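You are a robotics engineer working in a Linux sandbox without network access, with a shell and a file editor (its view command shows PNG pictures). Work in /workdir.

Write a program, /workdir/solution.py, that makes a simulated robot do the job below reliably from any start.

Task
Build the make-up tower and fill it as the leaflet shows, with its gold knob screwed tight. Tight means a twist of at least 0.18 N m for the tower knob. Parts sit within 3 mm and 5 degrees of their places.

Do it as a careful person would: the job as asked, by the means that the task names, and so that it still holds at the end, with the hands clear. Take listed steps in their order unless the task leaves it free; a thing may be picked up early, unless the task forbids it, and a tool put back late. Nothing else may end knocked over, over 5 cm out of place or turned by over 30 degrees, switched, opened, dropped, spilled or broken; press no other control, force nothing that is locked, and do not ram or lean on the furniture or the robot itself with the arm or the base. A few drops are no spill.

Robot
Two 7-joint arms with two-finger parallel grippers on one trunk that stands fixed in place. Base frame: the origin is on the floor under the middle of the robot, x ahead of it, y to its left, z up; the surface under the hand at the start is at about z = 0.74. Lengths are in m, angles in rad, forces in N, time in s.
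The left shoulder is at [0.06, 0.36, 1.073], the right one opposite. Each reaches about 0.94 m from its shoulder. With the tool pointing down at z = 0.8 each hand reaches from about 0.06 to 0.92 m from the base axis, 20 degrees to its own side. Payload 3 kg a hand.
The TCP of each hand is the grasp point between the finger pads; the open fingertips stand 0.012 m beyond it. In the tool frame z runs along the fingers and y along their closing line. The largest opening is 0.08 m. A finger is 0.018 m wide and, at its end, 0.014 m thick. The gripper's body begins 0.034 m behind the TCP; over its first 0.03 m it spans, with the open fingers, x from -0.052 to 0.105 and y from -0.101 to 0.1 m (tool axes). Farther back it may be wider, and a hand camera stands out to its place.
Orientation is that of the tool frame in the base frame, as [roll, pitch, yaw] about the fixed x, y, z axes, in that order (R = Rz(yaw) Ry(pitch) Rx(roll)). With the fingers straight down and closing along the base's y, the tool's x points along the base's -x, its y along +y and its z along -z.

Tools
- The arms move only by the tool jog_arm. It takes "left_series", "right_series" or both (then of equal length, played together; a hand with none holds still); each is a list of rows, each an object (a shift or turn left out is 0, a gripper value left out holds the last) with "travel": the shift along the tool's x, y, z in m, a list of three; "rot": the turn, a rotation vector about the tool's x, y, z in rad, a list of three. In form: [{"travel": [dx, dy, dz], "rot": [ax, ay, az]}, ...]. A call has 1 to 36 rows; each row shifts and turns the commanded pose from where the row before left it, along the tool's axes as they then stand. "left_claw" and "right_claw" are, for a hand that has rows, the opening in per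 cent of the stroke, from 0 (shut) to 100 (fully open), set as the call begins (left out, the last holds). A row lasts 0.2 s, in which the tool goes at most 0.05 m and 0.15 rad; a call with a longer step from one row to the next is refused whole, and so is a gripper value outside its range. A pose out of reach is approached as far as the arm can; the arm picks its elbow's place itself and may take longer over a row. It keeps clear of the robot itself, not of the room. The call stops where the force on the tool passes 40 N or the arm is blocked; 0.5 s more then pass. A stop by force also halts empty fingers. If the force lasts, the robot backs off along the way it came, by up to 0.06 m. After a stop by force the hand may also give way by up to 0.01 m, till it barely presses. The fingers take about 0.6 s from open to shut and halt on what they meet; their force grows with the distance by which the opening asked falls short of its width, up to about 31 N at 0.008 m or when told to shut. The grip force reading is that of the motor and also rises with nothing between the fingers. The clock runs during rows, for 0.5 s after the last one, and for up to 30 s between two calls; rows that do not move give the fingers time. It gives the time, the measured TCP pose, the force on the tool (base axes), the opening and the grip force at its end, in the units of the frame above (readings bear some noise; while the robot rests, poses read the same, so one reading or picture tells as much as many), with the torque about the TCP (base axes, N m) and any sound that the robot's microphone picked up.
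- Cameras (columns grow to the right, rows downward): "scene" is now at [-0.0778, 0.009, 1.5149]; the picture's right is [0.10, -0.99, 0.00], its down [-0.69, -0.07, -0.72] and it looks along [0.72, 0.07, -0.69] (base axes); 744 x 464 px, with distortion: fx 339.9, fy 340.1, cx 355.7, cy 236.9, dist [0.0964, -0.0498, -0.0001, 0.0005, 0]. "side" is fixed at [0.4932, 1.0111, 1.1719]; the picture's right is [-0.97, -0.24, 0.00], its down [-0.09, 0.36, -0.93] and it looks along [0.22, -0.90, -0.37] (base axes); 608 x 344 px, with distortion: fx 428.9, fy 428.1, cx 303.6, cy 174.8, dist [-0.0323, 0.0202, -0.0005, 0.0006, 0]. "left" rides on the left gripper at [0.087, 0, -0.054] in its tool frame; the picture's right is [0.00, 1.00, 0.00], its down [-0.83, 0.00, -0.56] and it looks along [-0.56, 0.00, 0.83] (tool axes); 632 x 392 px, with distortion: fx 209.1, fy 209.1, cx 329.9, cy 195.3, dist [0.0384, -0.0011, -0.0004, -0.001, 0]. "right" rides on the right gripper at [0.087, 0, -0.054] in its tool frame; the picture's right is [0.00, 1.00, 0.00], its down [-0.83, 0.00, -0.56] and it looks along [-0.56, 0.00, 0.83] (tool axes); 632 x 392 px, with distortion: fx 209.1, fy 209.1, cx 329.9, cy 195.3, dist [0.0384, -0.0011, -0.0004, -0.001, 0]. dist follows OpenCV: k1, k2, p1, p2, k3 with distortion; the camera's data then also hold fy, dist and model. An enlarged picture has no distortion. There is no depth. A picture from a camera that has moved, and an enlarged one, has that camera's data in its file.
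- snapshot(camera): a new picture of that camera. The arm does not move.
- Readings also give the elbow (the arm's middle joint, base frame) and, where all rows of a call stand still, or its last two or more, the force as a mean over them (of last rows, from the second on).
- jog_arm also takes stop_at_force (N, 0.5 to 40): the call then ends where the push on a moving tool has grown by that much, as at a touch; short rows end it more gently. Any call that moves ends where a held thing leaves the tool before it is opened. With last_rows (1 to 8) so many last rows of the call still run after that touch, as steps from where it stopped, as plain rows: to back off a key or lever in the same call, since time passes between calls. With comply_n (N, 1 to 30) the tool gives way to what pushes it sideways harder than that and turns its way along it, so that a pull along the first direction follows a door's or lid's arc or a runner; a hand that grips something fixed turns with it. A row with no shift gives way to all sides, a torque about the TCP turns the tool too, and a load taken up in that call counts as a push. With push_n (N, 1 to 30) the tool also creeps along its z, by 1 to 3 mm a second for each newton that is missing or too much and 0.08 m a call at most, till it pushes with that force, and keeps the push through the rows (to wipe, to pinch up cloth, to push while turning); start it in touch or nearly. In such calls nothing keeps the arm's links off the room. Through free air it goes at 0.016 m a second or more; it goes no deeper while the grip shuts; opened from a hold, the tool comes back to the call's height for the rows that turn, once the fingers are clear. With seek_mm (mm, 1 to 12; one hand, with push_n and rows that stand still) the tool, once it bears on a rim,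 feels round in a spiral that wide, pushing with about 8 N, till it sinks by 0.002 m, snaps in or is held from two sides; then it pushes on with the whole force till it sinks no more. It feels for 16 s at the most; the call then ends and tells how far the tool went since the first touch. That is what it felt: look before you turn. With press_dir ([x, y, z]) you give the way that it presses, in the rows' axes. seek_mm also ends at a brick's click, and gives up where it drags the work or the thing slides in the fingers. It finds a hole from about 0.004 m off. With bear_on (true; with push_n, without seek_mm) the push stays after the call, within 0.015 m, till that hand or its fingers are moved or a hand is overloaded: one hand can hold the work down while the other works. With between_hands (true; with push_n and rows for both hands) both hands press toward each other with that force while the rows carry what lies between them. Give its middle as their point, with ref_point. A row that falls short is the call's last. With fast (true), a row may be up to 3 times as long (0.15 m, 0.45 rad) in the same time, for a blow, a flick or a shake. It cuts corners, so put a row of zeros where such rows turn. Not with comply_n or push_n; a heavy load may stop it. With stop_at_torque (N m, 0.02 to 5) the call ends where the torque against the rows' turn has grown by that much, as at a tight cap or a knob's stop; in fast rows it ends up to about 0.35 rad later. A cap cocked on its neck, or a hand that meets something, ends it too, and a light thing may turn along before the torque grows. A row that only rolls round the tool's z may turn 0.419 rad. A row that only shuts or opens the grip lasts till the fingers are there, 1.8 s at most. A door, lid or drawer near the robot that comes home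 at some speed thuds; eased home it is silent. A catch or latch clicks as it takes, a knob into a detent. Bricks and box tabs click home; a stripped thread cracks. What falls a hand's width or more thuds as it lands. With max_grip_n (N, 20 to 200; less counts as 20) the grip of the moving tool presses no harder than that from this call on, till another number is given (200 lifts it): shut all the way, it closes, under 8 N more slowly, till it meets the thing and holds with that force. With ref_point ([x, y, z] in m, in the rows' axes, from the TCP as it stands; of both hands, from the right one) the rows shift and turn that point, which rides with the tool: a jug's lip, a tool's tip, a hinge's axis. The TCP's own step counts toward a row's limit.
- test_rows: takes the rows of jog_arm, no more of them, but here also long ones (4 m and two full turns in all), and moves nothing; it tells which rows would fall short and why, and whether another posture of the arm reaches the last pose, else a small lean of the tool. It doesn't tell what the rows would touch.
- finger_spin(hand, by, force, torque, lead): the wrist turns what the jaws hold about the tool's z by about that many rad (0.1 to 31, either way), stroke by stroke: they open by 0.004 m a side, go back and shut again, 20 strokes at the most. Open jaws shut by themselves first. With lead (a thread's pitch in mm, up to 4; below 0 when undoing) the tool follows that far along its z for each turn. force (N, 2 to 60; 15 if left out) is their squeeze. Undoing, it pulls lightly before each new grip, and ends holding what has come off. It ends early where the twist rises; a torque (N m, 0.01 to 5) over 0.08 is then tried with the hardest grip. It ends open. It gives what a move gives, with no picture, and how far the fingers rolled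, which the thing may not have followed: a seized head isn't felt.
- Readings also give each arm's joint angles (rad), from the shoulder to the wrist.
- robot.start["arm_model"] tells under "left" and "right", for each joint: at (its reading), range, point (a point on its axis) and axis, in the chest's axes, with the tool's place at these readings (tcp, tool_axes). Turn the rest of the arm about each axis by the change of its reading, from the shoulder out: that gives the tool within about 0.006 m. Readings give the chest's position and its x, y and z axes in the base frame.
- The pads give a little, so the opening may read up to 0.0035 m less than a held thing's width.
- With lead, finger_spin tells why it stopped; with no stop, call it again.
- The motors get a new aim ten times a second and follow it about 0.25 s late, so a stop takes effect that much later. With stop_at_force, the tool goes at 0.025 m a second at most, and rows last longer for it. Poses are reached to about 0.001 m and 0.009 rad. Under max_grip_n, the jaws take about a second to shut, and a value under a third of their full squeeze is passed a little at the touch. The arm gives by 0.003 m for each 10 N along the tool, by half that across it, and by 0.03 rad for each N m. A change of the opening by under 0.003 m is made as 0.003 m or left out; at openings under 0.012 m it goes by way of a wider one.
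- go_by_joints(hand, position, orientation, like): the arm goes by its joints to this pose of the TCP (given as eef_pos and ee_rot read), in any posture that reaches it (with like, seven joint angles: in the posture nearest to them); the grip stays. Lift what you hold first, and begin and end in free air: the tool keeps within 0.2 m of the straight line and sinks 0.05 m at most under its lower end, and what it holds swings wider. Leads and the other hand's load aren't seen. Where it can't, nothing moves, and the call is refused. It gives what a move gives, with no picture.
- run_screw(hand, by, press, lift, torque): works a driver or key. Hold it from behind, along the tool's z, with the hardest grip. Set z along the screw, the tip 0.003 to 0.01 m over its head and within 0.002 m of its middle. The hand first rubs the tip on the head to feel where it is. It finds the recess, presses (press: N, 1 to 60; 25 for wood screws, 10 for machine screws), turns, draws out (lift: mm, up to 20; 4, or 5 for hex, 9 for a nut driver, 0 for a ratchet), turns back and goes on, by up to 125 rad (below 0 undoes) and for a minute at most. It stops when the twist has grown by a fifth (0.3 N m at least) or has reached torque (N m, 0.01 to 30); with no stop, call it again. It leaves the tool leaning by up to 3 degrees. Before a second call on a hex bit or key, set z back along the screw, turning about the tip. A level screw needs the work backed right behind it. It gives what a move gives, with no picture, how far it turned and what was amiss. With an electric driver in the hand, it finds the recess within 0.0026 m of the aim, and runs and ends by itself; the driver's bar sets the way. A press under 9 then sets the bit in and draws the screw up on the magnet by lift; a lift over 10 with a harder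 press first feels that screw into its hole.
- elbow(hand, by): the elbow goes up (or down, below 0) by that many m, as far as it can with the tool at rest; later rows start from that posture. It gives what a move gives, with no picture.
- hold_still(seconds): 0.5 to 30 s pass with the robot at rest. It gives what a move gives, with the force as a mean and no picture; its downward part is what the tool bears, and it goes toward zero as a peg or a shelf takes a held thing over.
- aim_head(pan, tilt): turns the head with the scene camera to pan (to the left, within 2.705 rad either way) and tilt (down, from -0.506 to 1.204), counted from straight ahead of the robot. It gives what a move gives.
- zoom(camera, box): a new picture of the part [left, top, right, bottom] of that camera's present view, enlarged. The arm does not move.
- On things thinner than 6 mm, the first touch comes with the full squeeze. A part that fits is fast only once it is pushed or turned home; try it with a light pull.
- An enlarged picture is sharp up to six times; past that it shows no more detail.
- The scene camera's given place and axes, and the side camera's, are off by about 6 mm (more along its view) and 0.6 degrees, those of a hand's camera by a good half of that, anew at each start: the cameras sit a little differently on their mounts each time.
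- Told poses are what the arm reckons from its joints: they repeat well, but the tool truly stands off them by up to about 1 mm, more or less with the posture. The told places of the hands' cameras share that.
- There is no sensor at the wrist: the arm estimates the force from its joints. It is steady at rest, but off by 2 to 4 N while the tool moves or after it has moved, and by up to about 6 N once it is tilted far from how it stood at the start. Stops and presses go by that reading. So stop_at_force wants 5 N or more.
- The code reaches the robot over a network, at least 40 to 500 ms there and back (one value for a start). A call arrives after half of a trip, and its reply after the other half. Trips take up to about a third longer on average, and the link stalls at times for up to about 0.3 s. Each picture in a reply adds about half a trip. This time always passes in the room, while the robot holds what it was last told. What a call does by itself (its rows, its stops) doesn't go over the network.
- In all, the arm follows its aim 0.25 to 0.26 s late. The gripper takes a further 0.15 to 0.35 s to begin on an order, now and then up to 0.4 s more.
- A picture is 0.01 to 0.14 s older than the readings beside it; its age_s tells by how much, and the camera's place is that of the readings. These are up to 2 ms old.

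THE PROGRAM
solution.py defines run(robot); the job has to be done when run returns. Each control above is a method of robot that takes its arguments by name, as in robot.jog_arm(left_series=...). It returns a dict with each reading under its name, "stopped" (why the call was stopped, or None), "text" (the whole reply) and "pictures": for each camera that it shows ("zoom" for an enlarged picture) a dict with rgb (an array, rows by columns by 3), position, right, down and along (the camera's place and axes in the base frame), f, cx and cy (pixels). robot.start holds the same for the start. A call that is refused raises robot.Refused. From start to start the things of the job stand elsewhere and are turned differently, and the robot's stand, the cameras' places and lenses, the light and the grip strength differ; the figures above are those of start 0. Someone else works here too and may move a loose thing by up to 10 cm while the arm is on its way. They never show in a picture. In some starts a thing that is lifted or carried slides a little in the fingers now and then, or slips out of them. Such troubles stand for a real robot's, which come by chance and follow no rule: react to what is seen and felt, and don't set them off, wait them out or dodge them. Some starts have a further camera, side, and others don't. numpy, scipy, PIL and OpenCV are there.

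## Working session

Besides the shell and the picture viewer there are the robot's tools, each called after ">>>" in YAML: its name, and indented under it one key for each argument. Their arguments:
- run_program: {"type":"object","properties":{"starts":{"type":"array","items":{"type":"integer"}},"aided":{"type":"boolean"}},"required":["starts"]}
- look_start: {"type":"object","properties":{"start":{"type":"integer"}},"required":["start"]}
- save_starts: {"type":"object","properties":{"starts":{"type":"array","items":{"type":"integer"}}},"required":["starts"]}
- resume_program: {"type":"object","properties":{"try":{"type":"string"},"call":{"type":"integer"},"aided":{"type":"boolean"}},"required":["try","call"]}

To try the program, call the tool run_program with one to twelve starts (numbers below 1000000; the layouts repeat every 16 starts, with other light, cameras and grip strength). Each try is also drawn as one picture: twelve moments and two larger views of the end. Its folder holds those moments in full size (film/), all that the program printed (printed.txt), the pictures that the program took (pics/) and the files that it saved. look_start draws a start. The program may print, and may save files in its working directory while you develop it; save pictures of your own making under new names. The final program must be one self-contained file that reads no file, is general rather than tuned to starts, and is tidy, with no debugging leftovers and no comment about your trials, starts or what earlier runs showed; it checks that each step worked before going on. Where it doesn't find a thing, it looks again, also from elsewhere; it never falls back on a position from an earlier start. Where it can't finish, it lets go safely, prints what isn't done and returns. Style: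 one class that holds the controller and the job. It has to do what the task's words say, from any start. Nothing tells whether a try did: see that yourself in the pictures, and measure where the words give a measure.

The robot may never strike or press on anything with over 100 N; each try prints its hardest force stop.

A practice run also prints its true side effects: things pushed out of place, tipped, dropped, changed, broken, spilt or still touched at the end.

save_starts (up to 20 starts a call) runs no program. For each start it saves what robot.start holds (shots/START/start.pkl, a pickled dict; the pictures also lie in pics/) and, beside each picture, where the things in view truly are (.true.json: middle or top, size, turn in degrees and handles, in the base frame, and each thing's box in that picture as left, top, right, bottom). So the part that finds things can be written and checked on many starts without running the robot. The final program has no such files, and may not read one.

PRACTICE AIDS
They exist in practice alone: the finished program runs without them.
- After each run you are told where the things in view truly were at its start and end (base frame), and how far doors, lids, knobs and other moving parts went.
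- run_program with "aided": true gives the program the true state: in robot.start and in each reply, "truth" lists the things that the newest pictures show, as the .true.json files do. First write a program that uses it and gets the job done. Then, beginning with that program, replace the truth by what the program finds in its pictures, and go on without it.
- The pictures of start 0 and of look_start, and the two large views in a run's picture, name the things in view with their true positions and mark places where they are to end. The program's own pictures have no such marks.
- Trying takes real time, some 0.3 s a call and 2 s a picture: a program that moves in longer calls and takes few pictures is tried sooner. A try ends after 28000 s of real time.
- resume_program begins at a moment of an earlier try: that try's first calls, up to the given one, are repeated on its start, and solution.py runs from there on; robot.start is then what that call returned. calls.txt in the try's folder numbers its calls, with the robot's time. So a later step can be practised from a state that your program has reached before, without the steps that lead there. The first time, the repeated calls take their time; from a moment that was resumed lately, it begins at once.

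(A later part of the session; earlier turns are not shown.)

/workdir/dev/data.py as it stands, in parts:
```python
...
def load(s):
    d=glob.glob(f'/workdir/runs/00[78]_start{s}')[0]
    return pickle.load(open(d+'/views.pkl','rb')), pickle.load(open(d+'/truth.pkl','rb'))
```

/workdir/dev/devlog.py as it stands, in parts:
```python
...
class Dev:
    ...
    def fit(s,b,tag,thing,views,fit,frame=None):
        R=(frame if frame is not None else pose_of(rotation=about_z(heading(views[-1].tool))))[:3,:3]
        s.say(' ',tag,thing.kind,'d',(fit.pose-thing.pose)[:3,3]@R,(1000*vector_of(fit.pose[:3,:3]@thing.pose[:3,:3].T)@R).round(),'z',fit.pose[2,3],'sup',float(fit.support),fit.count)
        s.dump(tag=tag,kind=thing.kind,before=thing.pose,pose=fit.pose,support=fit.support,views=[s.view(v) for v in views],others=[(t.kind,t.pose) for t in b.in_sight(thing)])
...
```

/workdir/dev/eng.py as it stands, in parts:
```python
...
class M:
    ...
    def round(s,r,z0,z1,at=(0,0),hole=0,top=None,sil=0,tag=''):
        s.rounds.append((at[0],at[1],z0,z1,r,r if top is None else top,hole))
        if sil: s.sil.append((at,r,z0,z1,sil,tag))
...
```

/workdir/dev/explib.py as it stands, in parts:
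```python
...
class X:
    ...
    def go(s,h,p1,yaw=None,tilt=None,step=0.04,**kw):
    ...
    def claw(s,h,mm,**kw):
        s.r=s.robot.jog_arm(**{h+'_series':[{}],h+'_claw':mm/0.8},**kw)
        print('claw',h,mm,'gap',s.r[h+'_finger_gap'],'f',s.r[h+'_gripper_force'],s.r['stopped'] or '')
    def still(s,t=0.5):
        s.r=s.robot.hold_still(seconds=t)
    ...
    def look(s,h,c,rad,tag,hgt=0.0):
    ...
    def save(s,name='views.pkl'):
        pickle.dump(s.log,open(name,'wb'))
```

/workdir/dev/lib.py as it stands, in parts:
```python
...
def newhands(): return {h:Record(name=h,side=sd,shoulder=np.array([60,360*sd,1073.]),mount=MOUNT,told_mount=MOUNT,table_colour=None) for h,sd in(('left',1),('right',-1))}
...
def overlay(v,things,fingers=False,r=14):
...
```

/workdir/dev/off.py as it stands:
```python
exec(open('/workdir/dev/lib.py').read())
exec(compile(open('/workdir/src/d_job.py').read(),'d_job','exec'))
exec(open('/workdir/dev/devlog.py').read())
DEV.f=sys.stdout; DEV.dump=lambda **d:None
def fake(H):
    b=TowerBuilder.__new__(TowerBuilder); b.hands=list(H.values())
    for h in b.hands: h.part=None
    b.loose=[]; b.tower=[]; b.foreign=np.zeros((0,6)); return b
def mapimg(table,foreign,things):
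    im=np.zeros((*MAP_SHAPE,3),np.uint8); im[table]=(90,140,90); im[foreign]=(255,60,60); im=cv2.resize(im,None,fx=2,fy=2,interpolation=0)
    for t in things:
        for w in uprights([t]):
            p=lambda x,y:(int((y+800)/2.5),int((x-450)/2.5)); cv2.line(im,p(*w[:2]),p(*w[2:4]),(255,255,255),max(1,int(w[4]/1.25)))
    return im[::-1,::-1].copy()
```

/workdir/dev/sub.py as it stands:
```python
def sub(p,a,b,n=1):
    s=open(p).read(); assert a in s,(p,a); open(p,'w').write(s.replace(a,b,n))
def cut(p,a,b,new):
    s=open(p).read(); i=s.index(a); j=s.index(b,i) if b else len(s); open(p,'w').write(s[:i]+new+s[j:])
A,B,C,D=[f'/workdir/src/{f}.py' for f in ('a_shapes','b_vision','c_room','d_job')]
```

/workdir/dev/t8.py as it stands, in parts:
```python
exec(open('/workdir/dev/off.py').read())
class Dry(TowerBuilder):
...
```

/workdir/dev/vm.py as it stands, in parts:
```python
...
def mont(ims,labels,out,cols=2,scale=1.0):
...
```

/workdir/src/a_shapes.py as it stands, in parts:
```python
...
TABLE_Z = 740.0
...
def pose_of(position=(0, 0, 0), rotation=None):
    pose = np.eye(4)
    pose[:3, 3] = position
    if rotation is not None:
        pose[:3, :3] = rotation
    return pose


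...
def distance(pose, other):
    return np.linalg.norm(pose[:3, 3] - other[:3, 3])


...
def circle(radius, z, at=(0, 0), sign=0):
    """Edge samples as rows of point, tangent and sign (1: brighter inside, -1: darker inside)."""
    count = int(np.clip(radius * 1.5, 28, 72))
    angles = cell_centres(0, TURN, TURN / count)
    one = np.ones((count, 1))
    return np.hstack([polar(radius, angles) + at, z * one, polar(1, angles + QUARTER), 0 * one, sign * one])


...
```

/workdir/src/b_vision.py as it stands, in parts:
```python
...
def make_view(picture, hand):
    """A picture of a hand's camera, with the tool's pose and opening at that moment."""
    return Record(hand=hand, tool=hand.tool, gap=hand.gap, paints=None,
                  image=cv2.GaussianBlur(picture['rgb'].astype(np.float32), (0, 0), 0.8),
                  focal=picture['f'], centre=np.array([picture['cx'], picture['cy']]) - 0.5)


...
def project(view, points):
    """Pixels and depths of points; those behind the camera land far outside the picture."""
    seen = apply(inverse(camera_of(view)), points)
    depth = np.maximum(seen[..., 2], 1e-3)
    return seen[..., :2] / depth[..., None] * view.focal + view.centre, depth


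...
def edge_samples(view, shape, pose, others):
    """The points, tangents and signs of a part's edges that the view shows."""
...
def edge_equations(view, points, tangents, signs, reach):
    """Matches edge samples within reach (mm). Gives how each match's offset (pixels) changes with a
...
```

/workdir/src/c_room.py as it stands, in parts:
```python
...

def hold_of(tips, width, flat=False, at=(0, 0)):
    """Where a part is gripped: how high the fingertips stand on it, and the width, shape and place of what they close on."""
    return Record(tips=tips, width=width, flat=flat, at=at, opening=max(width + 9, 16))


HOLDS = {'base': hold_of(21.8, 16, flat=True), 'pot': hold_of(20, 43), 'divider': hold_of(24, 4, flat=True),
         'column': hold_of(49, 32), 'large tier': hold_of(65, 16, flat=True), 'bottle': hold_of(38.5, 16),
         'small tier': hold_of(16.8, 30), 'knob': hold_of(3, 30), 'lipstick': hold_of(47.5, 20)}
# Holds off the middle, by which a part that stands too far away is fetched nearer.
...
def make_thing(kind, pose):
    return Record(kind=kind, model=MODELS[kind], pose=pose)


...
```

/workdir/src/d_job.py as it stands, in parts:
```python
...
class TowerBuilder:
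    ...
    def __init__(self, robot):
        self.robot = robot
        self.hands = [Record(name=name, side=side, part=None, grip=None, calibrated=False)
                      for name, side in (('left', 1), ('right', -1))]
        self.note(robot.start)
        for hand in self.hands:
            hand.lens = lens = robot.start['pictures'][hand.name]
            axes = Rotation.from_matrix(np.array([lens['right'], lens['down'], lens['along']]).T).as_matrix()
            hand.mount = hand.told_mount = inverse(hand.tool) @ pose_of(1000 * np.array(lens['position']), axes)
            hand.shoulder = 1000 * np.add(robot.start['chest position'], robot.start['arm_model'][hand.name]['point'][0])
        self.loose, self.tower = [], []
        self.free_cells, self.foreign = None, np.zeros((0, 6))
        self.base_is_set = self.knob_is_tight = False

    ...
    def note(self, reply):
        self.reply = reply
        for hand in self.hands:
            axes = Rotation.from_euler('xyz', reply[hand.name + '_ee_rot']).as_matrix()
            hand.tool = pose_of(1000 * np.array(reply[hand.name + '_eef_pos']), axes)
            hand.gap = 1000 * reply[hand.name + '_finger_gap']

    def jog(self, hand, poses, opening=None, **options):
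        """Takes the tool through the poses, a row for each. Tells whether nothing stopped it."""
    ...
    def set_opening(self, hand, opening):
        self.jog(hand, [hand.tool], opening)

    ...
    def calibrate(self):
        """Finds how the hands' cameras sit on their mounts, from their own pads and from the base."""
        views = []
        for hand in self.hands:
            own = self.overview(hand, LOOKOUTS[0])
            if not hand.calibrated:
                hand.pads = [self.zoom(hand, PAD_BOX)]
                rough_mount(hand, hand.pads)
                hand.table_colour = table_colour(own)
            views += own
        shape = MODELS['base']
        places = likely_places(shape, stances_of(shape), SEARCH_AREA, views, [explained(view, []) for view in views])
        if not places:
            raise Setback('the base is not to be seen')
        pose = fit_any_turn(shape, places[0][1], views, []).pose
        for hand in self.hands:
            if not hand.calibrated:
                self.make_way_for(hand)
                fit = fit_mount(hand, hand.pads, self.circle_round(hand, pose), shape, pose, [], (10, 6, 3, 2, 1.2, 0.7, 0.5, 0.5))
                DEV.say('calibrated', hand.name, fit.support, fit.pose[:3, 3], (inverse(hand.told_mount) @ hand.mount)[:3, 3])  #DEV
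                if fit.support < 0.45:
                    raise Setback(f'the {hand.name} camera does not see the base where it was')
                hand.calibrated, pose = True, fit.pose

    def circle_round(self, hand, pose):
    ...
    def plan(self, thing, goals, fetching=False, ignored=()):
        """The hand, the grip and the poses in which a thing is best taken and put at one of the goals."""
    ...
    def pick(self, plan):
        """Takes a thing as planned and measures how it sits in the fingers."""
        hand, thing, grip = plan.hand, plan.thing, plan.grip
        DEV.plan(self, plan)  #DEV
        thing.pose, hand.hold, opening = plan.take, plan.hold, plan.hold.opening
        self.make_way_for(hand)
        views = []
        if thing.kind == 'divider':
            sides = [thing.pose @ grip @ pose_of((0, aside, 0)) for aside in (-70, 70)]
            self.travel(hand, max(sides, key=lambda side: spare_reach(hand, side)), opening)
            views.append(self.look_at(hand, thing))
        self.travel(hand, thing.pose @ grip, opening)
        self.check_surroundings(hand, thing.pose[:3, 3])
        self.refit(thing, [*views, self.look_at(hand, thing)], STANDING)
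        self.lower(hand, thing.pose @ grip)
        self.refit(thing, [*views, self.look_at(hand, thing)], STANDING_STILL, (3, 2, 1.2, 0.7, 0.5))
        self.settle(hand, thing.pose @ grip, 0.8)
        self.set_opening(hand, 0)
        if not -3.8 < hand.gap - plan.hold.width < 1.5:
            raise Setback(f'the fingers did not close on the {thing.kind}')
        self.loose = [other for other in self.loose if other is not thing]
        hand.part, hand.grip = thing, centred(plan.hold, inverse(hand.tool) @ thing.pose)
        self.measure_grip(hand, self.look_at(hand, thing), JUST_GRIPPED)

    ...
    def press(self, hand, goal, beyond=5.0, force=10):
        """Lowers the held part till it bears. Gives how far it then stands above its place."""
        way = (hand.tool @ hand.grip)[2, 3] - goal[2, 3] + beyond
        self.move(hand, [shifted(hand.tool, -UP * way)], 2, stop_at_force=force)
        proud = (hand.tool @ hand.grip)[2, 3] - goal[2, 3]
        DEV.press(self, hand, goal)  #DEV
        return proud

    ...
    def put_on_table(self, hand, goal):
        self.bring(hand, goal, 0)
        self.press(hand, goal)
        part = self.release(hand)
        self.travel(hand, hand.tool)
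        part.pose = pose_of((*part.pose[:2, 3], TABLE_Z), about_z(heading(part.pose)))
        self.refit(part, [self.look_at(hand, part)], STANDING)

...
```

>>> run_program:
  starts: [4,9]
  aided: true

```text
start 4: the program ran to its end; ended at 207 s after 101 calls; force stops 0; side effects: mt jar3 broken; picture: runs/010_start4/film.png
truly, at the start (base frame, m): tower base middle [0.757, 0.067, 0.757], turned -93.0 degrees; cream pot middle [0.703, 0.623, 0.76], turned -98.0 degrees; divider middle [0.637, 0.518, 0.771], turned 2.0 degrees; cream pot middle [0.61, 0.29, 0.76], turned -124.0 degrees; divider middle [0.638, 0.483, 0.771], turned 2.0 degrees; cream pot middle [0.695, 0.236, 0.76], turned 165.0 degrees; divider middle [0.639, 0.448, 0.771], turned 2.0 degrees; cream pot middle [0.752, 0.483, 0.76], turned -140.0 degrees; divider middle [0.64, 0.413, 0.771], turned 2.0 degrees; tower column middle [0.922, -0.27, 0.784], turned -85.0 degrees; large tier middle [0.84, 0.345, 0.791], turned -90.0 degrees; small tier middle [0.816, -0.233, 0.755], turned -114.0 degrees; serum bottle middle [0.642, -0.378, 0.767], turned 155.0 degrees; black lipstick middle [0.632, -0.14, 0.774], turned 132.0 degrees; serum bottle middle [0.753, -0.404, 0.767], turned 168.0 degrees; black lipstick middle [0.852, -0.1, 0.774], turned 16.0 degrees
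truly, at the end (base frame, m): tower base middle [0.658, 0.032, 0.757], turned -90.0 degrees; cream pot middle [0.703, 0.623, 0.76], turned -98.0 degrees; divider middle [0.637, 0.518, 0.771], turned 2.0 degrees; cream pot middle [0.61, 0.29, 0.76], turned -124.0 degrees; divider middle [0.638, 0.483, 0.771], turned 2.0 degrees; cream pot middle [0.695, 0.236, 0.76], turned 165.0 degrees; divider middle [0.639, 0.448, 0.771], turned 2.0 degrees; cream pot middle [0.752, 0.483, 0.76], turned -139.0 degrees; divider middle [0.64, 0.413, 0.771], turned 2.0 degrees; tower column middle [0.922, -0.27, 0.784], turned -85.0 degrees; large tier middle [0.84, 0.345, 0.791], turned -90.0 degrees; small tier middle [0.816, -0.233, 0.755], turned -114.0 degrees; serum bottle middle [0.642, -0.378, 0.767], turned 155.0 degrees; black lipstick middle [0.632, -0.14, 0.774], turned 132.0 degrees; serum bottle middle [0.753, -0.404, 0.767], turned 168.0 degrees; black lipstick middle [0.852, -0.1, 0.774], turned 16.0 degrees
Setback: the fingers did not close on the pot.

start 9: the program ran to its end; ended at 254 s after 110 calls; force stops 0; side effects: mt jar3 broken; picture: runs/010_start9/film.png
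truly, at the start (base frame, m): tower base middle [0.803, 0.048, 0.757], turned -81.0 degrees; cream pot middle [0.824, 0.466, 0.76], turned -9.0 degrees; divider middle [0.668, 0.475, 0.771], turned -5.0 degrees; cream pot middle [0.571, 0.347, 0.76], turned -4.0 degrees; divider middle [0.665, 0.44, 0.771], turned -5.0 degrees; cream pot middle [0.707, 0.291, 0.76], turned -102.0 degrees; divider middle [0.662, 0.405, 0.771], turned -5.0 degrees; cream pot middle [0.621, 0.169, 0.76], turned -53.0 degrees; divider middle [0.659, 0.37, 0.771], turned -5.0 degrees; tower column middle [0.643, -0.141, 0.784], turned 57.0 degrees; large tier middle [0.84, 0.295, 0.791], turned -90.0 degrees; small tier middle [0.813, -0.231, 0.755], turned 118.0 degrees; serum bottle middle [0.7, -0.264, 0.767], turned 54.0 degrees; black lipstick middle [0.695, -0.337, 0.774], turned 178.0 degrees; serum bottle middle [0.627, -0.315, 0.767], turned 80.0 degrees; black lipstick middle [0.74, -0.34, 0.774], turned 75.0 degrees
truly, at the end (base frame, m): tower base middle [0.673, 0.007, 0.757], turned 180.0 degrees; cream pot middle [0.824, 0.466, 0.76], turned -9.0 degrees; divider middle [0.668, 0.475, 0.771], turned -5.0 degrees; cream pot middle [0.571, 0.347, 0.76], turned -4.0 degrees; divider middle [0.665, 0.44, 0.771], turned -5.0 degrees; cream pot middle [0.707, 0.291, 0.76], turned -102.0 degrees; divider middle [0.662, 0.405, 0.771], turned -5.0 degrees; cream pot middle [0.62, 0.169, 0.76], turned -52.0 degrees; divider middle [0.659, 0.37, 0.771], turned -5.0 degrees; tower column middle [0.643, -0.141, 0.784], turned 57.0 degrees; large tier middle [0.84, 0.295, 0.791], turned -90.0 degrees; small tier middle [0.813, -0.231, 0.755], turned 118.0 degrees; serum bottle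 middle [0.7, -0.264, 0.767], turned 54.0 degrees; black lipstick middle [0.695, -0.337, 0.774], turned 178.0 degrees; serum bottle middle [0.627, -0.315, 0.767], turned 80.0 degrees; black lipstick middle [0.74, -0.34, 0.774], turned 75.0 degrees
Setback: the fingers did not close on the pot.
```

```bash
cd /workdir; tail -n 62 runs/010_start4/log.txt | cut -c1-200; tail -n 12 runs/010_start4/calls.txt | cut -c1-250; tail -n 6 runs/010_start9/log.txt | cut -c1-200; ls runs/010_start4/pics | tail -3
```

```text
[1 1]   jog l 4 [ 580.  300. 1120.] err [0.2 0.4 0. ] [-1.  2. -2.] F [-1.5 -2.3 -0.4] gap 80.10 {'claw': 100.0} 
[6 6]   jog r 6 [ 580. -300. 1120.] err [0.2 0.1 0.7] [-0.  0. -4.] F [ 1.  -0.4 -2.2] gap 80.10 {'claw': 100.0} 
[11 12]   jog r 7 [ 450. -480. 1150.] err [-0.6  0.  -0.8] [-0.  0. -2.] F [ 1.4 -0.5 -2.4] gap 80.10 {'claw': 100.0} 
[12 15]   jog l 10 [705.  88. 920.] err [ 0.09 -0.01  0.3 ] [4. 2. 2.] F [-2.  -0.3 -0.4] gap 80.10 {} 
[15 18]   jog l 5 [754.  67. 890.] err [-0.26 -0.18  0.1 ] [ 1. -5.  4.] F [-3.3 -0.5  1.8] gap 80.10 {} 
[18 23]   jog l 14 [754.  67. 890.] err [ 0.44 -0.48  0.5 ] [ 4.  2. -5.] F [-1.1 -0.7 -0.7] gap 80.10 {} 
[21 28]   jog l 16 [754.  67. 900.] err [ 0.14 -0.58  0.3 ] [-3. -4.  7.] F [-2.9 -1.9 -2.7] gap 80.10 {} 
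[23 30] calibrated left 0.88 [756.08  67.65 739.02] [ 2.68 -1.75  3.87]
[24 37]   jog l 31 [ 450.  480. 1150.] err [-1.8  0.4 -2.2] [ 1. -2.  2.] F [ 0.3 -1.7 -0.5] gap 80.10 {'claw': 100.0} 
[25 41]   jog r 15 [656.   6. 920.] err [ 1.97 -0.73  0.6 ] [ 4. -2.  0.] F [1.6 0.7 0.1] gap 80.10 {} 
[28 44]   jog r 5 [708.  38. 890.] err [-0.05  0.26 -0.8 ] [2. 0. 1.] F [ 0.9 -0.7 -0.3] gap 80.10 {} 
[31 49]   jog r 14 [716.  43. 890.] err [-0.48 -0.47  0.1 ] [-7. -2. -1.] F [ 2.1 -1.4 -1.1] gap 80.10 {} 
[34 54]   jog r 16 [742.  59. 900.] err [ 0.46  0.43 -0.3 ] [ 3.  3. -3.] F [1.9 1.4 0.6] gap 80.10 {} 
[36 56] calibrated right 0.84 [756.11  67.17 739.6 ] [-0.85  3.57 -0.66]
[37 58]   jog l 7 [ 580.  300. 1120.] err [1.1 0.5 0.1] [-6.  2. -8.] F [-2.  -0.3  0.9] gap 80.10 {'claw': 100.0} 
[41 67]   jog r 32 [ 580. -300. 1120.] err [-0.6  0.1  0.1] [-2. -5.  2.] F [ 0.6  0.7 -1.6] gap 80.10 {'claw': 100.0} 
[44 68] survey bas79/86 (55/47) lar77/84 (39/41) sma50/70 (13/53) rac61/96 (53/57) div[0.46 0.28 0.36 0.49] col26/67 (14/35) pot83/79 pot74/84 pot69/80 pot79/67 (52/46) lip58/69 lip52/60 lip29/69 bot6
[45 87]   jog r 7 [ 450. -480. 1150.] err [-0.8  0.3  0.6] [1. 4. 6.] F [ 0.9 -0.8 -0.5] gap 80.10 {'claw': 100.0} 
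[46 90]   jog l 14 [ 730.  200. 1080.] err [-0.6 -0.1  1.2] [-6. -4.  7.] F [-1.1 -0.6 -0.6] gap 80.10 {'claw': 100.0} 
[50 96]   jog l 14 [ 450.  480. 1150.] err [-0.1 -0.5  0. ] [-2.  3. -4.] F [ 1.4  0.5 -1.2] gap 80.10 {'claw': 100.0} 
[51 99]   jog r 14 [ 730. -200. 1080.] err [-0.7  0.2  0.9] [2. 3. 2.] F [-0.9 -1.4 -2.7] gap 80.10 {'claw': 100.0} 
[54 100] survey bas84/89 lar79/84 sma47/61 rac61/96 div[0.48 0.28 0.36 0.49] col43/75 pot74/84 pot80/75 pot69/80 pot61/70 lip63/73 lip50/69 lip29/69 (lip21/61) bot64/83 bot62/84 bot69/76 bot66/68 kno6
[55 110]   jog r 14 [ 450. -480. 1150.] err [ 1.3 -1.7 -0.1] [-4. -3. -2.] F [-0.3  0.7 -1. ] gap 80.10 {'claw': 100.0} 
[56 116]   jog l 25 [ 720.  160. 1080.] err [0.4 0.5 0. ] [ 4. -3. -3.] F [-1.4 -1.6  0.9] gap 80.10 {'claw': 100.0} 
[60 124]   jog l 25 [ 450.  480. 1150.] err [ 0.2  0.5 -2.2] [ 1. -5. -2.] F [-2.1 -1.6  0.2] gap 80.10 {'claw': 100.0} 
[61 130]   jog r 25 [ 720. -160. 1080.] err [-0.9 -0.3 -0.8] [-4. -2.  0.] F [ 0.2 -0.4  0.2] gap 80.10 {'claw': 100.0} 
[64 131] survey bas81/90 lar80/81 sma69/76 rac71/88 div[0.67 0.5  0.57 0.64] col43/75 pot71/88 pot53/83 pot49/72 pot44/73 lip51/77 lip46/76 lip44/74 lip28/63 bot71/85 bot72/81 bot72/77 bot69/74 kno56/
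[64 131] work place [657.5  32.5 740. ] []
[64 131] PICK base left [756.  68. 739.] -> [658.  32. 740.] cost 0.04 tilt 0.00 yaws -1.62 -1.57
[65 146]   jog r 25 [ 450. -480. 1150.] err [ 1.6 -0.9 -1.6] [-0. -5. -4.] F [ 2.3 -0.6 -1.1] gap 80.10 {'claw': 100.0} 
[66 150]   jog l 17 [756.  68. 867.] err [-1.24 -1.28  0.13] [ 4. -4. -2.] F [-1.5 -0.5  0. ] gap 24.80 {'claw': 31.2} 
[68 151]   around pot [694. 237.] 0.00
[70 152]   refit base d [ 0.3   0.18 -0.1 ] [-0. -1.  2.] z 739.01 sup 0.92 632
[71 157]   jog l 11 [756.  67. 773.] err [ 0.29  0.5  -0.21] [-2.  4.  3.] F [-0.6 -0.9 -0.2] gap 24.80 {'orce': 9} 
[73 159]   refit base d [-0.19  0.25  0.17] [-0. -1.  0.] z 739.18 sup 0.65 447
[74 160]   jog l 1 [756.  68. 773.] err [0. 0. 0.] [0. 0. 0.] F [-0.7 -0.9 -0.2] gap 15.70 {'claw': 0.0} 
[76 161]   grip base d [ 0.05 -0.08  0.02] [-1. -2.  4.] z 739.20 sup 0.66 466
[77 164]   jog l 11 [658.  33. 888.] err [-0.74  0.44  0.2 ] [ 2. -2.  3.] F [ 0.3 -2.  -9.5] gap 15.70 {} 
[79 166]   around pot [694. 237.] 0.00
[79 166]   around lipstick [765. -90.] 0.00
[79 166]   around lipstick [ 631. -140.] 0.00
[79 166]   around lipstick [ 852. -100.] 0.00
[79 166]   around knob [ 703. -120.] 0.00
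[81 167]   grip base d [-0.07  0.   -0.03] [-0.  0. -0.] z 854.07 sup 0.70 466
[82 173]   jog l 13 [658.  33. 777.] err [ 0.67 -0.99  0.07] [ 1. -2. -4.] F [-2.  -0.4 -8.5] gap 15.70 {'orce': 9} 
[84 174]   grip base d [ 0.01  0.   -0.03] [ 0.  0. -0.] z 743.14 sup 0.68 466
[85 176]   jog l 3 [658.  33. 777.] err [-0.24  0.29  0.34] [ 1. -2. -4.] F [-0.7 -1.  -8.3] gap 15.70 {} 
[86 177]   jog l 3 [658.  33. 777.] err [-0.04 -0.21 -0.06] [-2.  3.  1.] F [-1.8  0.7 -8.5] gap 15.70 {} 
[87 179]   jog l 6 [658.  33. 769.] err [ 0.4  -0.1   4.34] [ 2. -3.  2.] F [-2.1  0.6 -0.5] gap 15.70 {'orce': 10} 
[87 179]  PRESS base [ 0.31  0.38 -0.66] [ 0.  0. -3.] F [-0.59 -2.1  -0.5 ]
[88 182]   jog l 1 [658.  32. 773.] err [-0.2  0.4  0.2] [ 2. -0. -0.] F [-0.2 -0.9 -0.6] gap 24.80 {'claw': 31.2} 
[89 184]   jog l 7 [658.  33. 867.] err [-0.9  -0.7  -3.98] [ 0. -0. -0.] F [-1.8 -0.1 -1.4] gap 24.80 {} 
[91 185]   refit base d [-0.24 -0.37 -0.89] [-2. -0. -1.] z 739.11 sup 0.91 633
[91 185] PICK pot left [750. 483. 740.] -> [611. -14. 751.] cost 2.29 tilt 0.00 yaws -0.52 -1.31
[92 191]   jog l 18 [750. 483. 867.] err [0.59 0.49 2.89] [-4.  2. -1.] F [-1.8  0.1 -0.7] gap 51.80 {'claw': 65.0} 
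[96 194]   refit pot d [ 1.5   0.26 -0.6 ] [-1. -2.  0.] z 739.04 sup 0.96 113
[97 199]   jog l 12 [752. 483. 771.] err [ 0.49 -0.33 -0.34] [ 1. -2.  1.] F [-1.  -1.3  0.8] gap 51.80 {'orce': 9} 
[99 201]   refit pot d [-0.11 -0.    0.44] [-0. -0. -0.] z 739.48 sup 0.98 105
[100 203]   jog l 1 [752. 482. 771.] err [0.1 0.2 0.4] [ 2.  0. -0.] F [-1.7 -1.   2.6] gap 37.80 {'claw': 0.0} 
[100 203] SETBACK the fingers did not close on the pot
[101 207]   jog l 18 [ 450.  480. 1150.] err [-0.8 -1.9 -0.7] [-4. -5. -6.] F [-2.1 -2.2 -1.7] gap 79.80 {'claw': 100.0} 
90 185.1 s hold_still
91 185.3 s zoom
92 191.1 s jog_arm
93 192.3 s hold_still
94 192.5 s zoom
95 194.0 s hold_still
96 194.1 s zoom
97 199.2 s jog_arm
98 200.6 s hold_still
99 200.7 s zoom
100 202.7 s jog_arm
101 207.0 s jog_arm
[105 240]   refit pot d [-0.86 -0.35 -1.11] [-1. -1. -0.] z 739.91 sup 0.96 112
[106 245]   jog l 11 [620. 169. 772.] err [ 1.13 -0.39  0.19] [-1. -3.  1.] F [ 0.  -0.6 -0.6] gap 51.80 {'orce': 9} 
[108 247]   refit pot d [ 0.37  0.31 -0.21] [-1.  1. -0.] z 739.70 sup 0.98 105
[109 249]   jog l 1 [621. 168. 772.] err [-0.3 -0.2  0.2] [2. 2. 0.] F [-0.7 -0.2  2.4] gap 36.60 {'claw': 0.0} 
[109 249] SETBACK the fingers did not close on the pot
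[110 254]   jog l 19 [ 450.  480. 1150.] err [-0.1  0.8 -0.8] [ 2. -2.  0.] F [ 0.8  0.2 -0.7] gap 79.90 {'claw': 100.0} 
119_zoom.png
123_zoom.json
123_zoom.png
```

View /workdir/runs/010_start4/film.png

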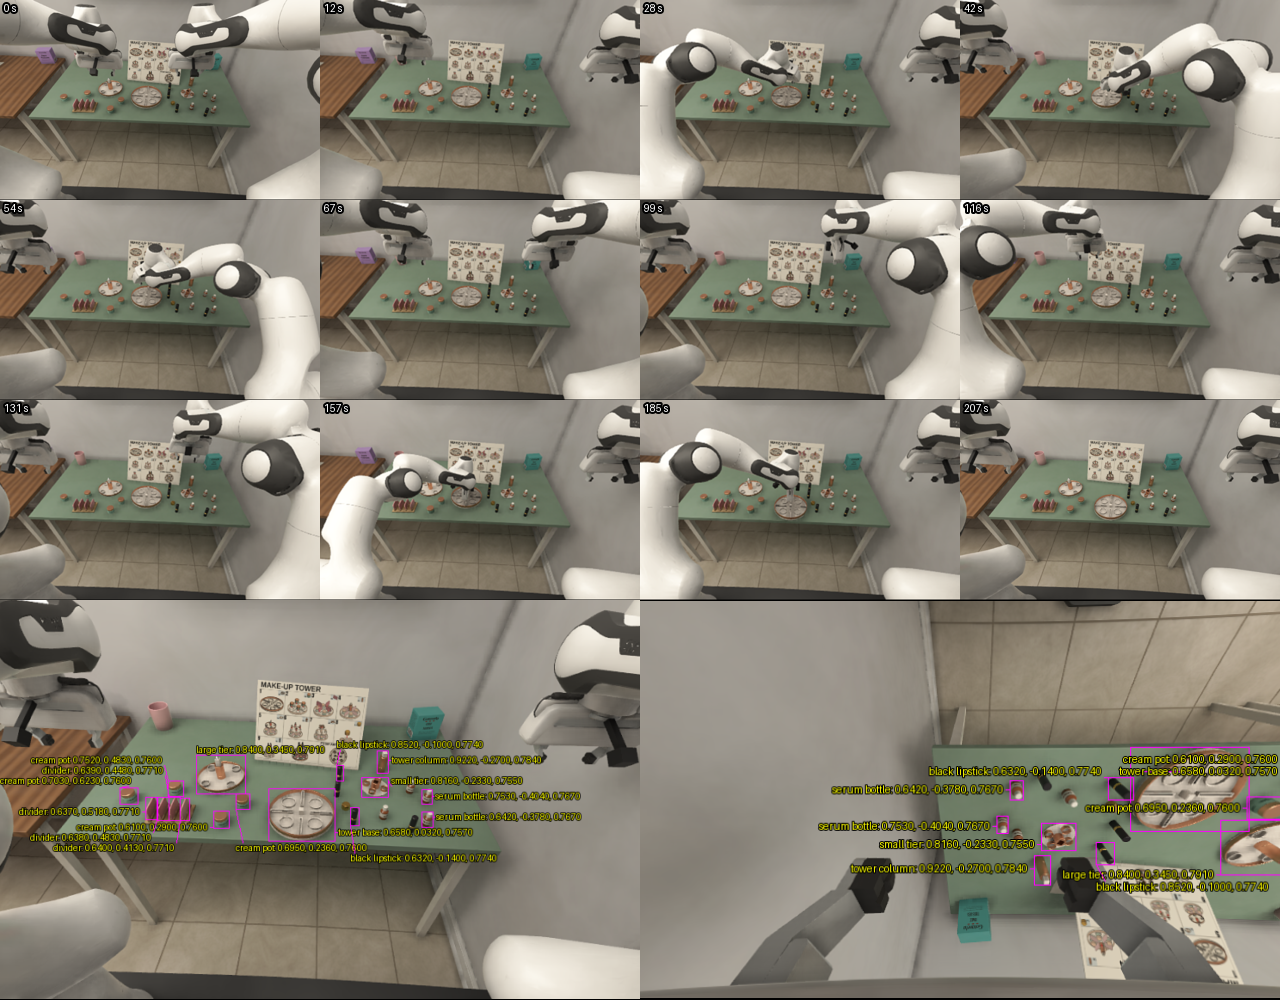

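```bash
cd /workdir; cat > dev/e5.py <<'E'
def run(robot):
    x=X(robot); T=robot.start['truth']; import builtins
    by=lambda n:[np.array(t['centre']) for t in T if t['name']==n]
    pr=builtins.print; builtins.print=lambda *a,**k:None
    def test(h,c,z,w,ask,kw,yaw,tag):
        x.claw(h,w+10,max_grip_n=200); x.go(h,[c[0],c[1],0.88],yaw); x.go(h,[c[0],c[1],z+0.01],step=0.02); x.go(h,[c[0],c[1],z],step=0.005)
        x.claw(h,ask,**kw); a=(x.r[h+'_finger_gap'],x.r[h+'_gripper_force']); x.still(1); f0=x.r[h+'_force'][2]
        x.go(h,[c[0],c[1],z+0.03],step=0.01); x.still(1); b=(x.r[h+'_finger_gap'],x.r[h+'_gripper_force'],x.r[h+'_force'][2]); x.look(h,[c[0],c[1],0.76],0.03,tag,0.06)
        x.go(h,[c[0],c[1],z],step=0.005); x.claw(h,w+10); x.go(h,[c[0],c[1],0.88])
        pr(tag,ask,kw,a,b)
    P=by('cream pot'); x.go('right',[0.5,-0.45,1.1])
    for i,(ask,kw) in enumerate([(41.5,{}),(40,{}),(38.5,{}),(0,dict(max_grip_n=20))]): test('left',P[i],0.772,43,ask,kw,0,f'pot{i}')
    x.go('left',[0.5,0.45,1.1])
    for i,kw in enumerate([{},dict(max_grip_n=20)]): test('right',by('serum bottle')[i],0.7905,16,0,kw,0,f'bot{i}')
    test('right',by('black lipstick')[0],0.7995,20,0,{},0,'lip0')
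    builtins.print=pr; x.save()
E
cat dev/explib.py dev/e5.py > solution.py
```

```text
(no output)
```

>>> run_program:
  starts: [4,20,36]
  aided: true

```text
start 4: the program ran to its end; ended at 125 s after 86 calls; force stops 0; side effects: none; picture: runs/011_start4/film.png
truly, at the start (base frame, m): tower base middle [0.757, 0.067, 0.757], turned -93.0 degrees; cream pot middle [0.703, 0.623, 0.76], turned -98.0 degrees; divider middle [0.637, 0.518, 0.771], turned 2.0 degrees; cream pot middle [0.61, 0.29, 0.76], turned -124.0 degrees; divider middle [0.638, 0.483, 0.771], turned 2.0 degrees; cream pot middle [0.695, 0.236, 0.76], turned 165.0 degrees; divider middle [0.639, 0.448, 0.771], turned 2.0 degrees; cream pot middle [0.752, 0.483, 0.76], turned -140.0 degrees; divider middle [0.64, 0.413, 0.771], turned 2.0 degrees; tower column middle [0.922, -0.27, 0.784], turned -85.0 degrees; large tier middle [0.84, 0.345, 0.791], turned -90.0 degrees; small tier middle [0.816, -0.233, 0.755], turned -114.0 degrees; serum bottle middle [0.642, -0.378, 0.767], turned 155.0 degrees; black lipstick middle [0.632, -0.14, 0.774], turned 132.0 degrees; serum bottle middle [0.753, -0.404, 0.767], turned 168.0 degrees; black lipstick middle [0.852, -0.1, 0.774], turned 16.0 degrees
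truly, at the end (base frame, m): tower base middle [0.757, 0.067, 0.757], turned -93.0 degrees; cream pot middle [0.702, 0.622, 0.76], turned -98.0 degrees; divider middle [0.637, 0.518, 0.771], turned 2.0 degrees; cream pot middle [0.611, 0.289, 0.76], turned -124.0 degrees; divider middle [0.638, 0.483, 0.771], turned 2.0 degrees; cream pot middle [0.696, 0.237, 0.76], turned 166.0 degrees; divider middle [0.639, 0.448, 0.771], turned 2.0 degrees; cream pot middle [0.752, 0.482, 0.76], turned -140.0 degrees; divider middle [0.64, 0.413, 0.771], turned 2.0 degrees; tower column middle [0.922, -0.27, 0.784], turned -85.0 degrees; large tier middle [0.84, 0.345, 0.791], turned -90.0 degrees; small tier middle [0.816, -0.233, 0.755], turned -114.0 degrees; serum bottle middle [0.643, -0.378, 0.767], turned 154.0 degrees; black lipstick middle [0.632, -0.14, 0.774], turned 132.0 degrees; serum bottle middle [0.752, -0.404, 0.767], turned 168.0 degrees; black lipstick middle [0.852, -0.1, 0.774], turned 16.0 degrees
pot0 41.5 {} (0.0406, 27.9) (0.0406, 28.8, -1.6)
pot1 40 {} (0.0413, 6.1) (0.0413, 6.0, -1.4)
pot2 38.5 {} (0.0413, 12.3) (0.0413, 11.9, -2.3)
pot3 0 {'max_grip_n': 20} (0.0413, 18.3) (0.0413, 18.2, -2.0)
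bot0 0 {} (0.015, 32.3) (0.015, 32.0, -1.6)
bot1 0 {'max_grip_n': 20} (0.015, 21.1) (0.015, 21.0, -1.3)
lip0 0 {} (0.0199, 32.3) (0.0199, 31.5, -1.4)

start 20: the program ran to its end; ended at 119 s after 86 calls; force stops 0; side effects: none; picture: runs/011_start20/film.png
truly, at the start (base frame, m): tower base middle [0.757, 0.067, 0.757], turned -93.0 degrees; cream pot middle [0.703, 0.623, 0.76], turned -98.0 degrees; divider middle [0.637, 0.518, 0.771], turned 2.0 degrees; cream pot middle [0.61, 0.29, 0.76], turned -124.0 degrees; divider middle [0.638, 0.483, 0.771], turned 2.0 degrees; cream pot middle [0.695, 0.236, 0.76], turned 165.0 degrees; divider middle [0.639, 0.448, 0.771], turned 2.0 degrees; cream pot middle [0.752, 0.483, 0.76], turned -140.0 degrees; divider middle [0.64, 0.413, 0.771], turned 2.0 degrees; tower column middle [0.922, -0.27, 0.784], turned -85.0 degrees; large tier middle [0.84, 0.345, 0.791], turned -90.0 degrees; small tier middle [0.816, -0.233, 0.755], turned -114.0 degrees; serum bottle middle [0.642, -0.378, 0.767], turned 155.0 degrees; black lipstick middle [0.632, -0.14, 0.774], turned 132.0 degrees; serum bottle middle [0.753, -0.404, 0.767], turned 168.0 degrees; black lipstick middle [0.852, -0.1, 0.774], turned 16.0 degrees
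truly, at the end (base frame, m): tower base middle [0.757, 0.067, 0.757], turned -93.0 degrees; cream pot middle [0.703, 0.623, 0.76], turned -98.0 degrees; divider middle [0.637, 0.518, 0.771], turned 2.0 degrees; cream pot middle [0.609, 0.29, 0.76], turned -124.0 degrees; divider middle [0.638, 0.483, 0.771], turned 2.0 degrees; cream pot middle [0.694, 0.236, 0.76], turned 166.0 degrees; divider middle [0.639, 0.448, 0.771], turned 2.0 degrees; cream pot middle [0.753, 0.483, 0.76], turned -140.0 degrees; divider middle [0.64, 0.413, 0.771], turned 2.0 degrees; tower column middle [0.922, -0.27, 0.784], turned -85.0 degrees; large tier middle [0.84, 0.345, 0.791], turned -90.0 degrees; small tier middle [0.816, -0.233, 0.755], turned -114.0 degrees; serum bottle middle [0.643, -0.378, 0.767], turned 155.0 degrees; black lipstick middle [0.632, -0.14, 0.774], turned 132.0 degrees; serum bottle middle [0.753, -0.404, 0.767], turned 168.0 degrees; black lipstick middle [0.852, -0.1, 0.774], turned 16.0 degrees
pot0 41.5 {} (0.039, 26.9) (0.0389, 26.3, 0.3)
pot1 40 {} (0.0415, 5.9) (0.0415, 6.0, 0.3)
pot2 38.5 {} (0.0415, 11.0) (0.0415, 11.4, 1.3)
pot3 0 {'max_grip_n': 20} (0.0413, 16.9) (0.0413, 16.7, 1.0)
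bot0 0 {} (0.0149, 37.3) (0.0149, 37.2, -2.0)
bot1 0 {'max_grip_n': 20} (0.0153, 17.7) (0.0153, 17.3, -1.9)
lip0 0 {} (0.0199, 37.0) (0.0199, 37.3, -1.5)

start 36: the program ran to its end; ended at 119 s after 86 calls; force stops 0; side effects: none; picture: runs/011_start36/film.png
truly, at the start (base frame, m): tower base middle [0.757, 0.067, 0.757], turned -93.0 degrees; cream pot middle [0.703, 0.623, 0.76], turned -98.0 degrees; divider middle [0.637, 0.518, 0.771], turned 2.0 degrees; cream pot middle [0.61, 0.29, 0.76], turned -124.0 degrees; divider middle [0.638, 0.483, 0.771], turned 2.0 degrees; cream pot middle [0.695, 0.236, 0.76], turned 165.0 degrees; divider middle [0.639, 0.448, 0.771], turned 2.0 degrees; cream pot middle [0.752, 0.483, 0.76], turned -140.0 degrees; divider middle [0.64, 0.413, 0.771], turned 2.0 degrees; tower column middle [0.922, -0.27, 0.784], turned -85.0 degrees; large tier middle [0.84, 0.345, 0.791], turned -90.0 degrees; small tier middle [0.816, -0.233, 0.755], turned -114.0 degrees; serum bottle middle [0.642, -0.378, 0.767], turned 155.0 degrees; black lipstick middle [0.632, -0.14, 0.774], turned 132.0 degrees; serum bottle middle [0.753, -0.404, 0.767], turned 168.0 degrees; black lipstick middle [0.852, -0.1, 0.774], turned 16.0 degrees
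truly, at the end (base frame, m): tower base middle [0.757, 0.067, 0.757], turned -93.0 degrees; cream pot middle [0.703, 0.623, 0.76], turned -98.0 degrees; divider middle [0.637, 0.518, 0.771], turned 2.0 degrees; cream pot middle [0.609, 0.29, 0.76], turned -124.0 degrees; divider middle [0.638, 0.483, 0.771], turned 2.0 degrees; cream pot middle [0.694, 0.236, 0.76], turned 166.0 degrees; divider middle [0.639, 0.448, 0.771], turned 2.0 degrees; cream pot middle [0.752, 0.483, 0.76], turned -141.0 degrees; divider middle [0.64, 0.413, 0.771], turned 2.0 degrees; tower column middle [0.922, -0.27, 0.784], turned -85.0 degrees; large tier middle [0.84, 0.345, 0.791], turned -90.0 degrees; small tier middle [0.816, -0.233, 0.755], turned -114.0 degrees; serum bottle middle [0.643, -0.379, 0.767], turned 155.0 degrees; black lipstick middle [0.633, -0.14, 0.774], turned 131.0 degrees; serum bottle middle [0.753, -0.403, 0.767], turned 167.0 degrees; black lipstick middle [0.852, -0.1, 0.774], turned 16.0 degrees
pot0 41.5 {} (0.0403, 25.9) (0.0403, 26.1, -1.0)
pot1 40 {} (0.0418, 4.7) (0.0418, 3.8, -1.3)
pot2 38.5 {} (0.0416, 11.4) (0.0416, 11.8, -3.2)
pot3 0 {'max_grip_n': 20} (0.0414, 18.1) (0.0414, 18.2, -1.3)
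bot0 0 {} (0.0149, 30.8) (0.0149, 30.9, -1.4)
bot1 0 {'max_grip_n': 20} (0.0151, 19.1) (0.0151, 19.5, -0.2)
lip0 0 {} (0.0195, 31.0) (0.0193, 30.8, -0.7)
```

```bash
cd /workdir; python - <<'E'
exec(open('dev/sub.py').read())
sub(C,'''def hold_of(tips, width, flat=False, at=(0, 0)):
    """Where a part is gripped: how high the fingertips stand on it, and the width, shape and place of what they close on."""
    return Record(tips=tips, width=width, flat=flat, at=at, opening=max(width + 9, 16))
''','''def hold_of(tips, width, flat=False, at=(0, 0), squeeze=200):
    """Where a part is gripped: how high the fingertips stand on it, the width, shape and place of
    what they close on, and the hardest squeeze that it bears, in N."""
    return Record(tips=tips, width=width, flat=flat, at=at, squeeze=squeeze, opening=max(width + 9, 16))
''')
sub(C,"hold_of(20, 43)","hold_of(20, 43, squeeze=20)"); sub(C,"hold_of(38.5, 16)","hold_of(38.5, 16, squeeze=28)"); sub(C,"hold_of(47.5, 20)","hold_of(47.5, 20, squeeze=28)")
sub(D,"        self.set_opening(hand, 0)\n","        self.jog(hand, [hand.tool], 0, max_grip_n=plan.hold.squeeze)\n")
sub(D,"grip=None, calibrated=False","grip=None, offset=np.zeros(3), calibrated=False")
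sub(D,"np.array(reply[hand.name + '_eef_pos']), axes)","np.array(reply[hand.name + '_eef_pos']) - hand.offset, axes)")
sub(D,'''                hand.calibrated, pose = True, fit.pose
''','''                known = any(other.calibrated for other in self.hands) and distance(pose, fit.pose) < 3
                pose = pose_of((*(pose if known else fit.pose)[:2, 3], TABLE_Z), fit.pose[:3, :3])
                hand.calibrated, hand.offset = True, (fit.pose - pose)[:3, 3]
                self.note(self.reply)
''')
sub(D,"        self.press(hand, goal)\n","        self.press(hand, goal, 10)\n")
E
cat > dev/rl.py <<'E'
exec(open('/workdir/dev/off.py').read())
import glob,json,os
from PIL import Image
class Run:
    def __init__(s,name):
        s.d=glob.glob(f'/workdir/runs/{name}')[0]; s.L=[]; f=open(s.d+'/fits.pkl','rb')
        while True:
            try: s.L.append(pickle.load(f))
            except Exception: break
        calls=[l.split() for l in open(s.d+'/calls.txt')]; z=[int(c[0]) for c in calls if c and c[0].isdigit() and 'zoom' in c]
        pics=sorted(glob.glob(s.d+'/pics/*_zoom.png'),key=lambda p:int(os.path.basename(p).split('_')[0])); s.pic=dict(zip(z,pics)); s.H=newhands()
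    def view(s,d):
        h=s.H[d['hand']]; h.mount=d['mount']; h.table_colour=d['colour']; h.tool=d['tool']; h.gap=d['gap']; rgb=np.array(Image.open(s.pic[d['call']]).convert('RGB'))
        v=make_view(dict(rgb=rgb,f=d['focal'],cx=d['centre'][0]+.5,cy=d['centre'][1]+.5,call=d['call']),h); v.rgb=rgb; return v
    def at(s,call,tag=None): return [e for e in s.L if e['call']==call and tag in(None,e['tag'])][0]
    def show(s,e,i=-1,r=16):
        v=s.view(e['views'][i]); t=make_thing(e['kind'],e['pose']); im=v.rgb.copy()
        P,T,sg=edge_samples(v,t.model,t.pose,[make_thing(*o) for o in e['others']])
        if len(P)>3:
            for u,h in zip(project(v,P)[0],edge_equations(v,P,T,sg,0.5)[3]): cv2.circle(im,tuple(np.round(u*16).astype(int)),r,(0,200,255) if h else (255,0,0),-1,cv2.LINE_AA,4)
        return im
E
grep survey runs/010_start*/log.txt | cut -c1-400; python - <<'E'
exec(open('/workdir/dev/rl.py').read())
R=Run('010_start4'); e=R.at(44); th=[make_thing(*t) for t in e['loose']]
mont([overlay(R.view(v),th,r=8) for v in e['views']],range(9),'/tmp/m.png',2,1.15)
print([(k,p[:2,3].round()) for k,p in R.at(64,'survey')['loose'] if k=='lipstick'],[(k,p[:2,3].round()) for k,p in e['loose'] if k=='lipstick'])
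E
```

```text
runs/010_start4/log.txt:[44 68] survey bas79/86 (55/47) lar77/84 (39/41) sma50/70 (13/53) rac61/96 (53/57) div[0.46 0.28 0.36 0.49] col26/67 (14/35) pot83/79 pot74/84 pot69/80 pot79/67 (52/46) lip58/69 lip52/60 lip29/69 bot64/83 bot62/84 bot69/76 bot62/67 kno72/75 missing {'lipstick': 1}
runs/010_start4/log.txt:[54 100] survey bas84/89 lar79/84 sma47/61 rac61/96 div[0.48 0.28 0.36 0.49] col43/75 pot74/84 pot80/75 pot69/80 pot61/70 lip63/73 lip50/69 lip29/69 (lip21/61) bot64/83 bot62/84 bot69/76 bot66/68 kno66/80 missing {'lipstick': 1}
runs/010_start4/log.txt:[64 131] survey bas81/90 lar80/81 sma69/76 rac71/88 div[0.67 0.5  0.57 0.64] col43/75 pot71/88 pot53/83 pot49/72 pot44/73 lip51/77 lip46/76 lip44/74 lip28/63 bot71/85 bot72/81 bot72/77 bot69/74 kno56/79 missing {}
runs/010_start9/log.txt:[44 79] survey bas80/89 (46/37) lar74/79 (75/75) sma64/82 (14/54) rac59/93 (54/56) div[0.39 0.32 0.16 0.75] col79/98 (32/37) pot78/86 pot80/77 pot72/83 pot75/72 lip63/86 lip62/77 lip46/79 bot73/90 bot67/90 bot64/90 bot64/88 kno69/80 missing {'lipstick': 1}
runs/010_start9/log.txt:[54 114] survey bas84/92 lar76/80 sma53/67 rac59/93 div[0.42 0.32 0.16 0.75] col77/97 pot74/83 pot71/78 pot75/71 pot66/75 lip62/77 lip50/88 lip47/79 bot76/91 bot73/90 bot64/90 bot66/88 kno57/80 missing {'lipstick': 1}
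runs/010_start9/log.txt:[64 147] survey bas79/44 lar76/80 sma74/85 rac68/83 div[0.67 0.54 0.37 0.73] col75/94 pot74/85 pot49/75 pot44/72 pot41/73 lip59/79 lip56/79 lip39/90 bot76/89 bot73/90 bot70/90 bot68/88 kno64/81 missing {'lipstick': 1}
runs/010_start9/log.txt:[74 173] survey bas85/92 lar80/82 sma61/67 rac78/87 div[0.85 0.79 0.69 0.78] col78/95 pot81/83 pot50/76 pot50/76 pot47/73 lip56/79 lip54/80 lip42/89 lip22/71 bot75/89 bot72/91 bot70/90 bot70/87 kno65/81 missing {}
[('lipstick', array([765., -90.])), ('lipstick', array([ 608., -323.])), ('lipstick', array([ 631., -140.])), ('lipstick', array([ 852., -100.]))] [('lipstick', array([765., -89.])), ('lipstick', array([ 632., -139.])), ('lipstick', array([ 607., -322.]))]
```

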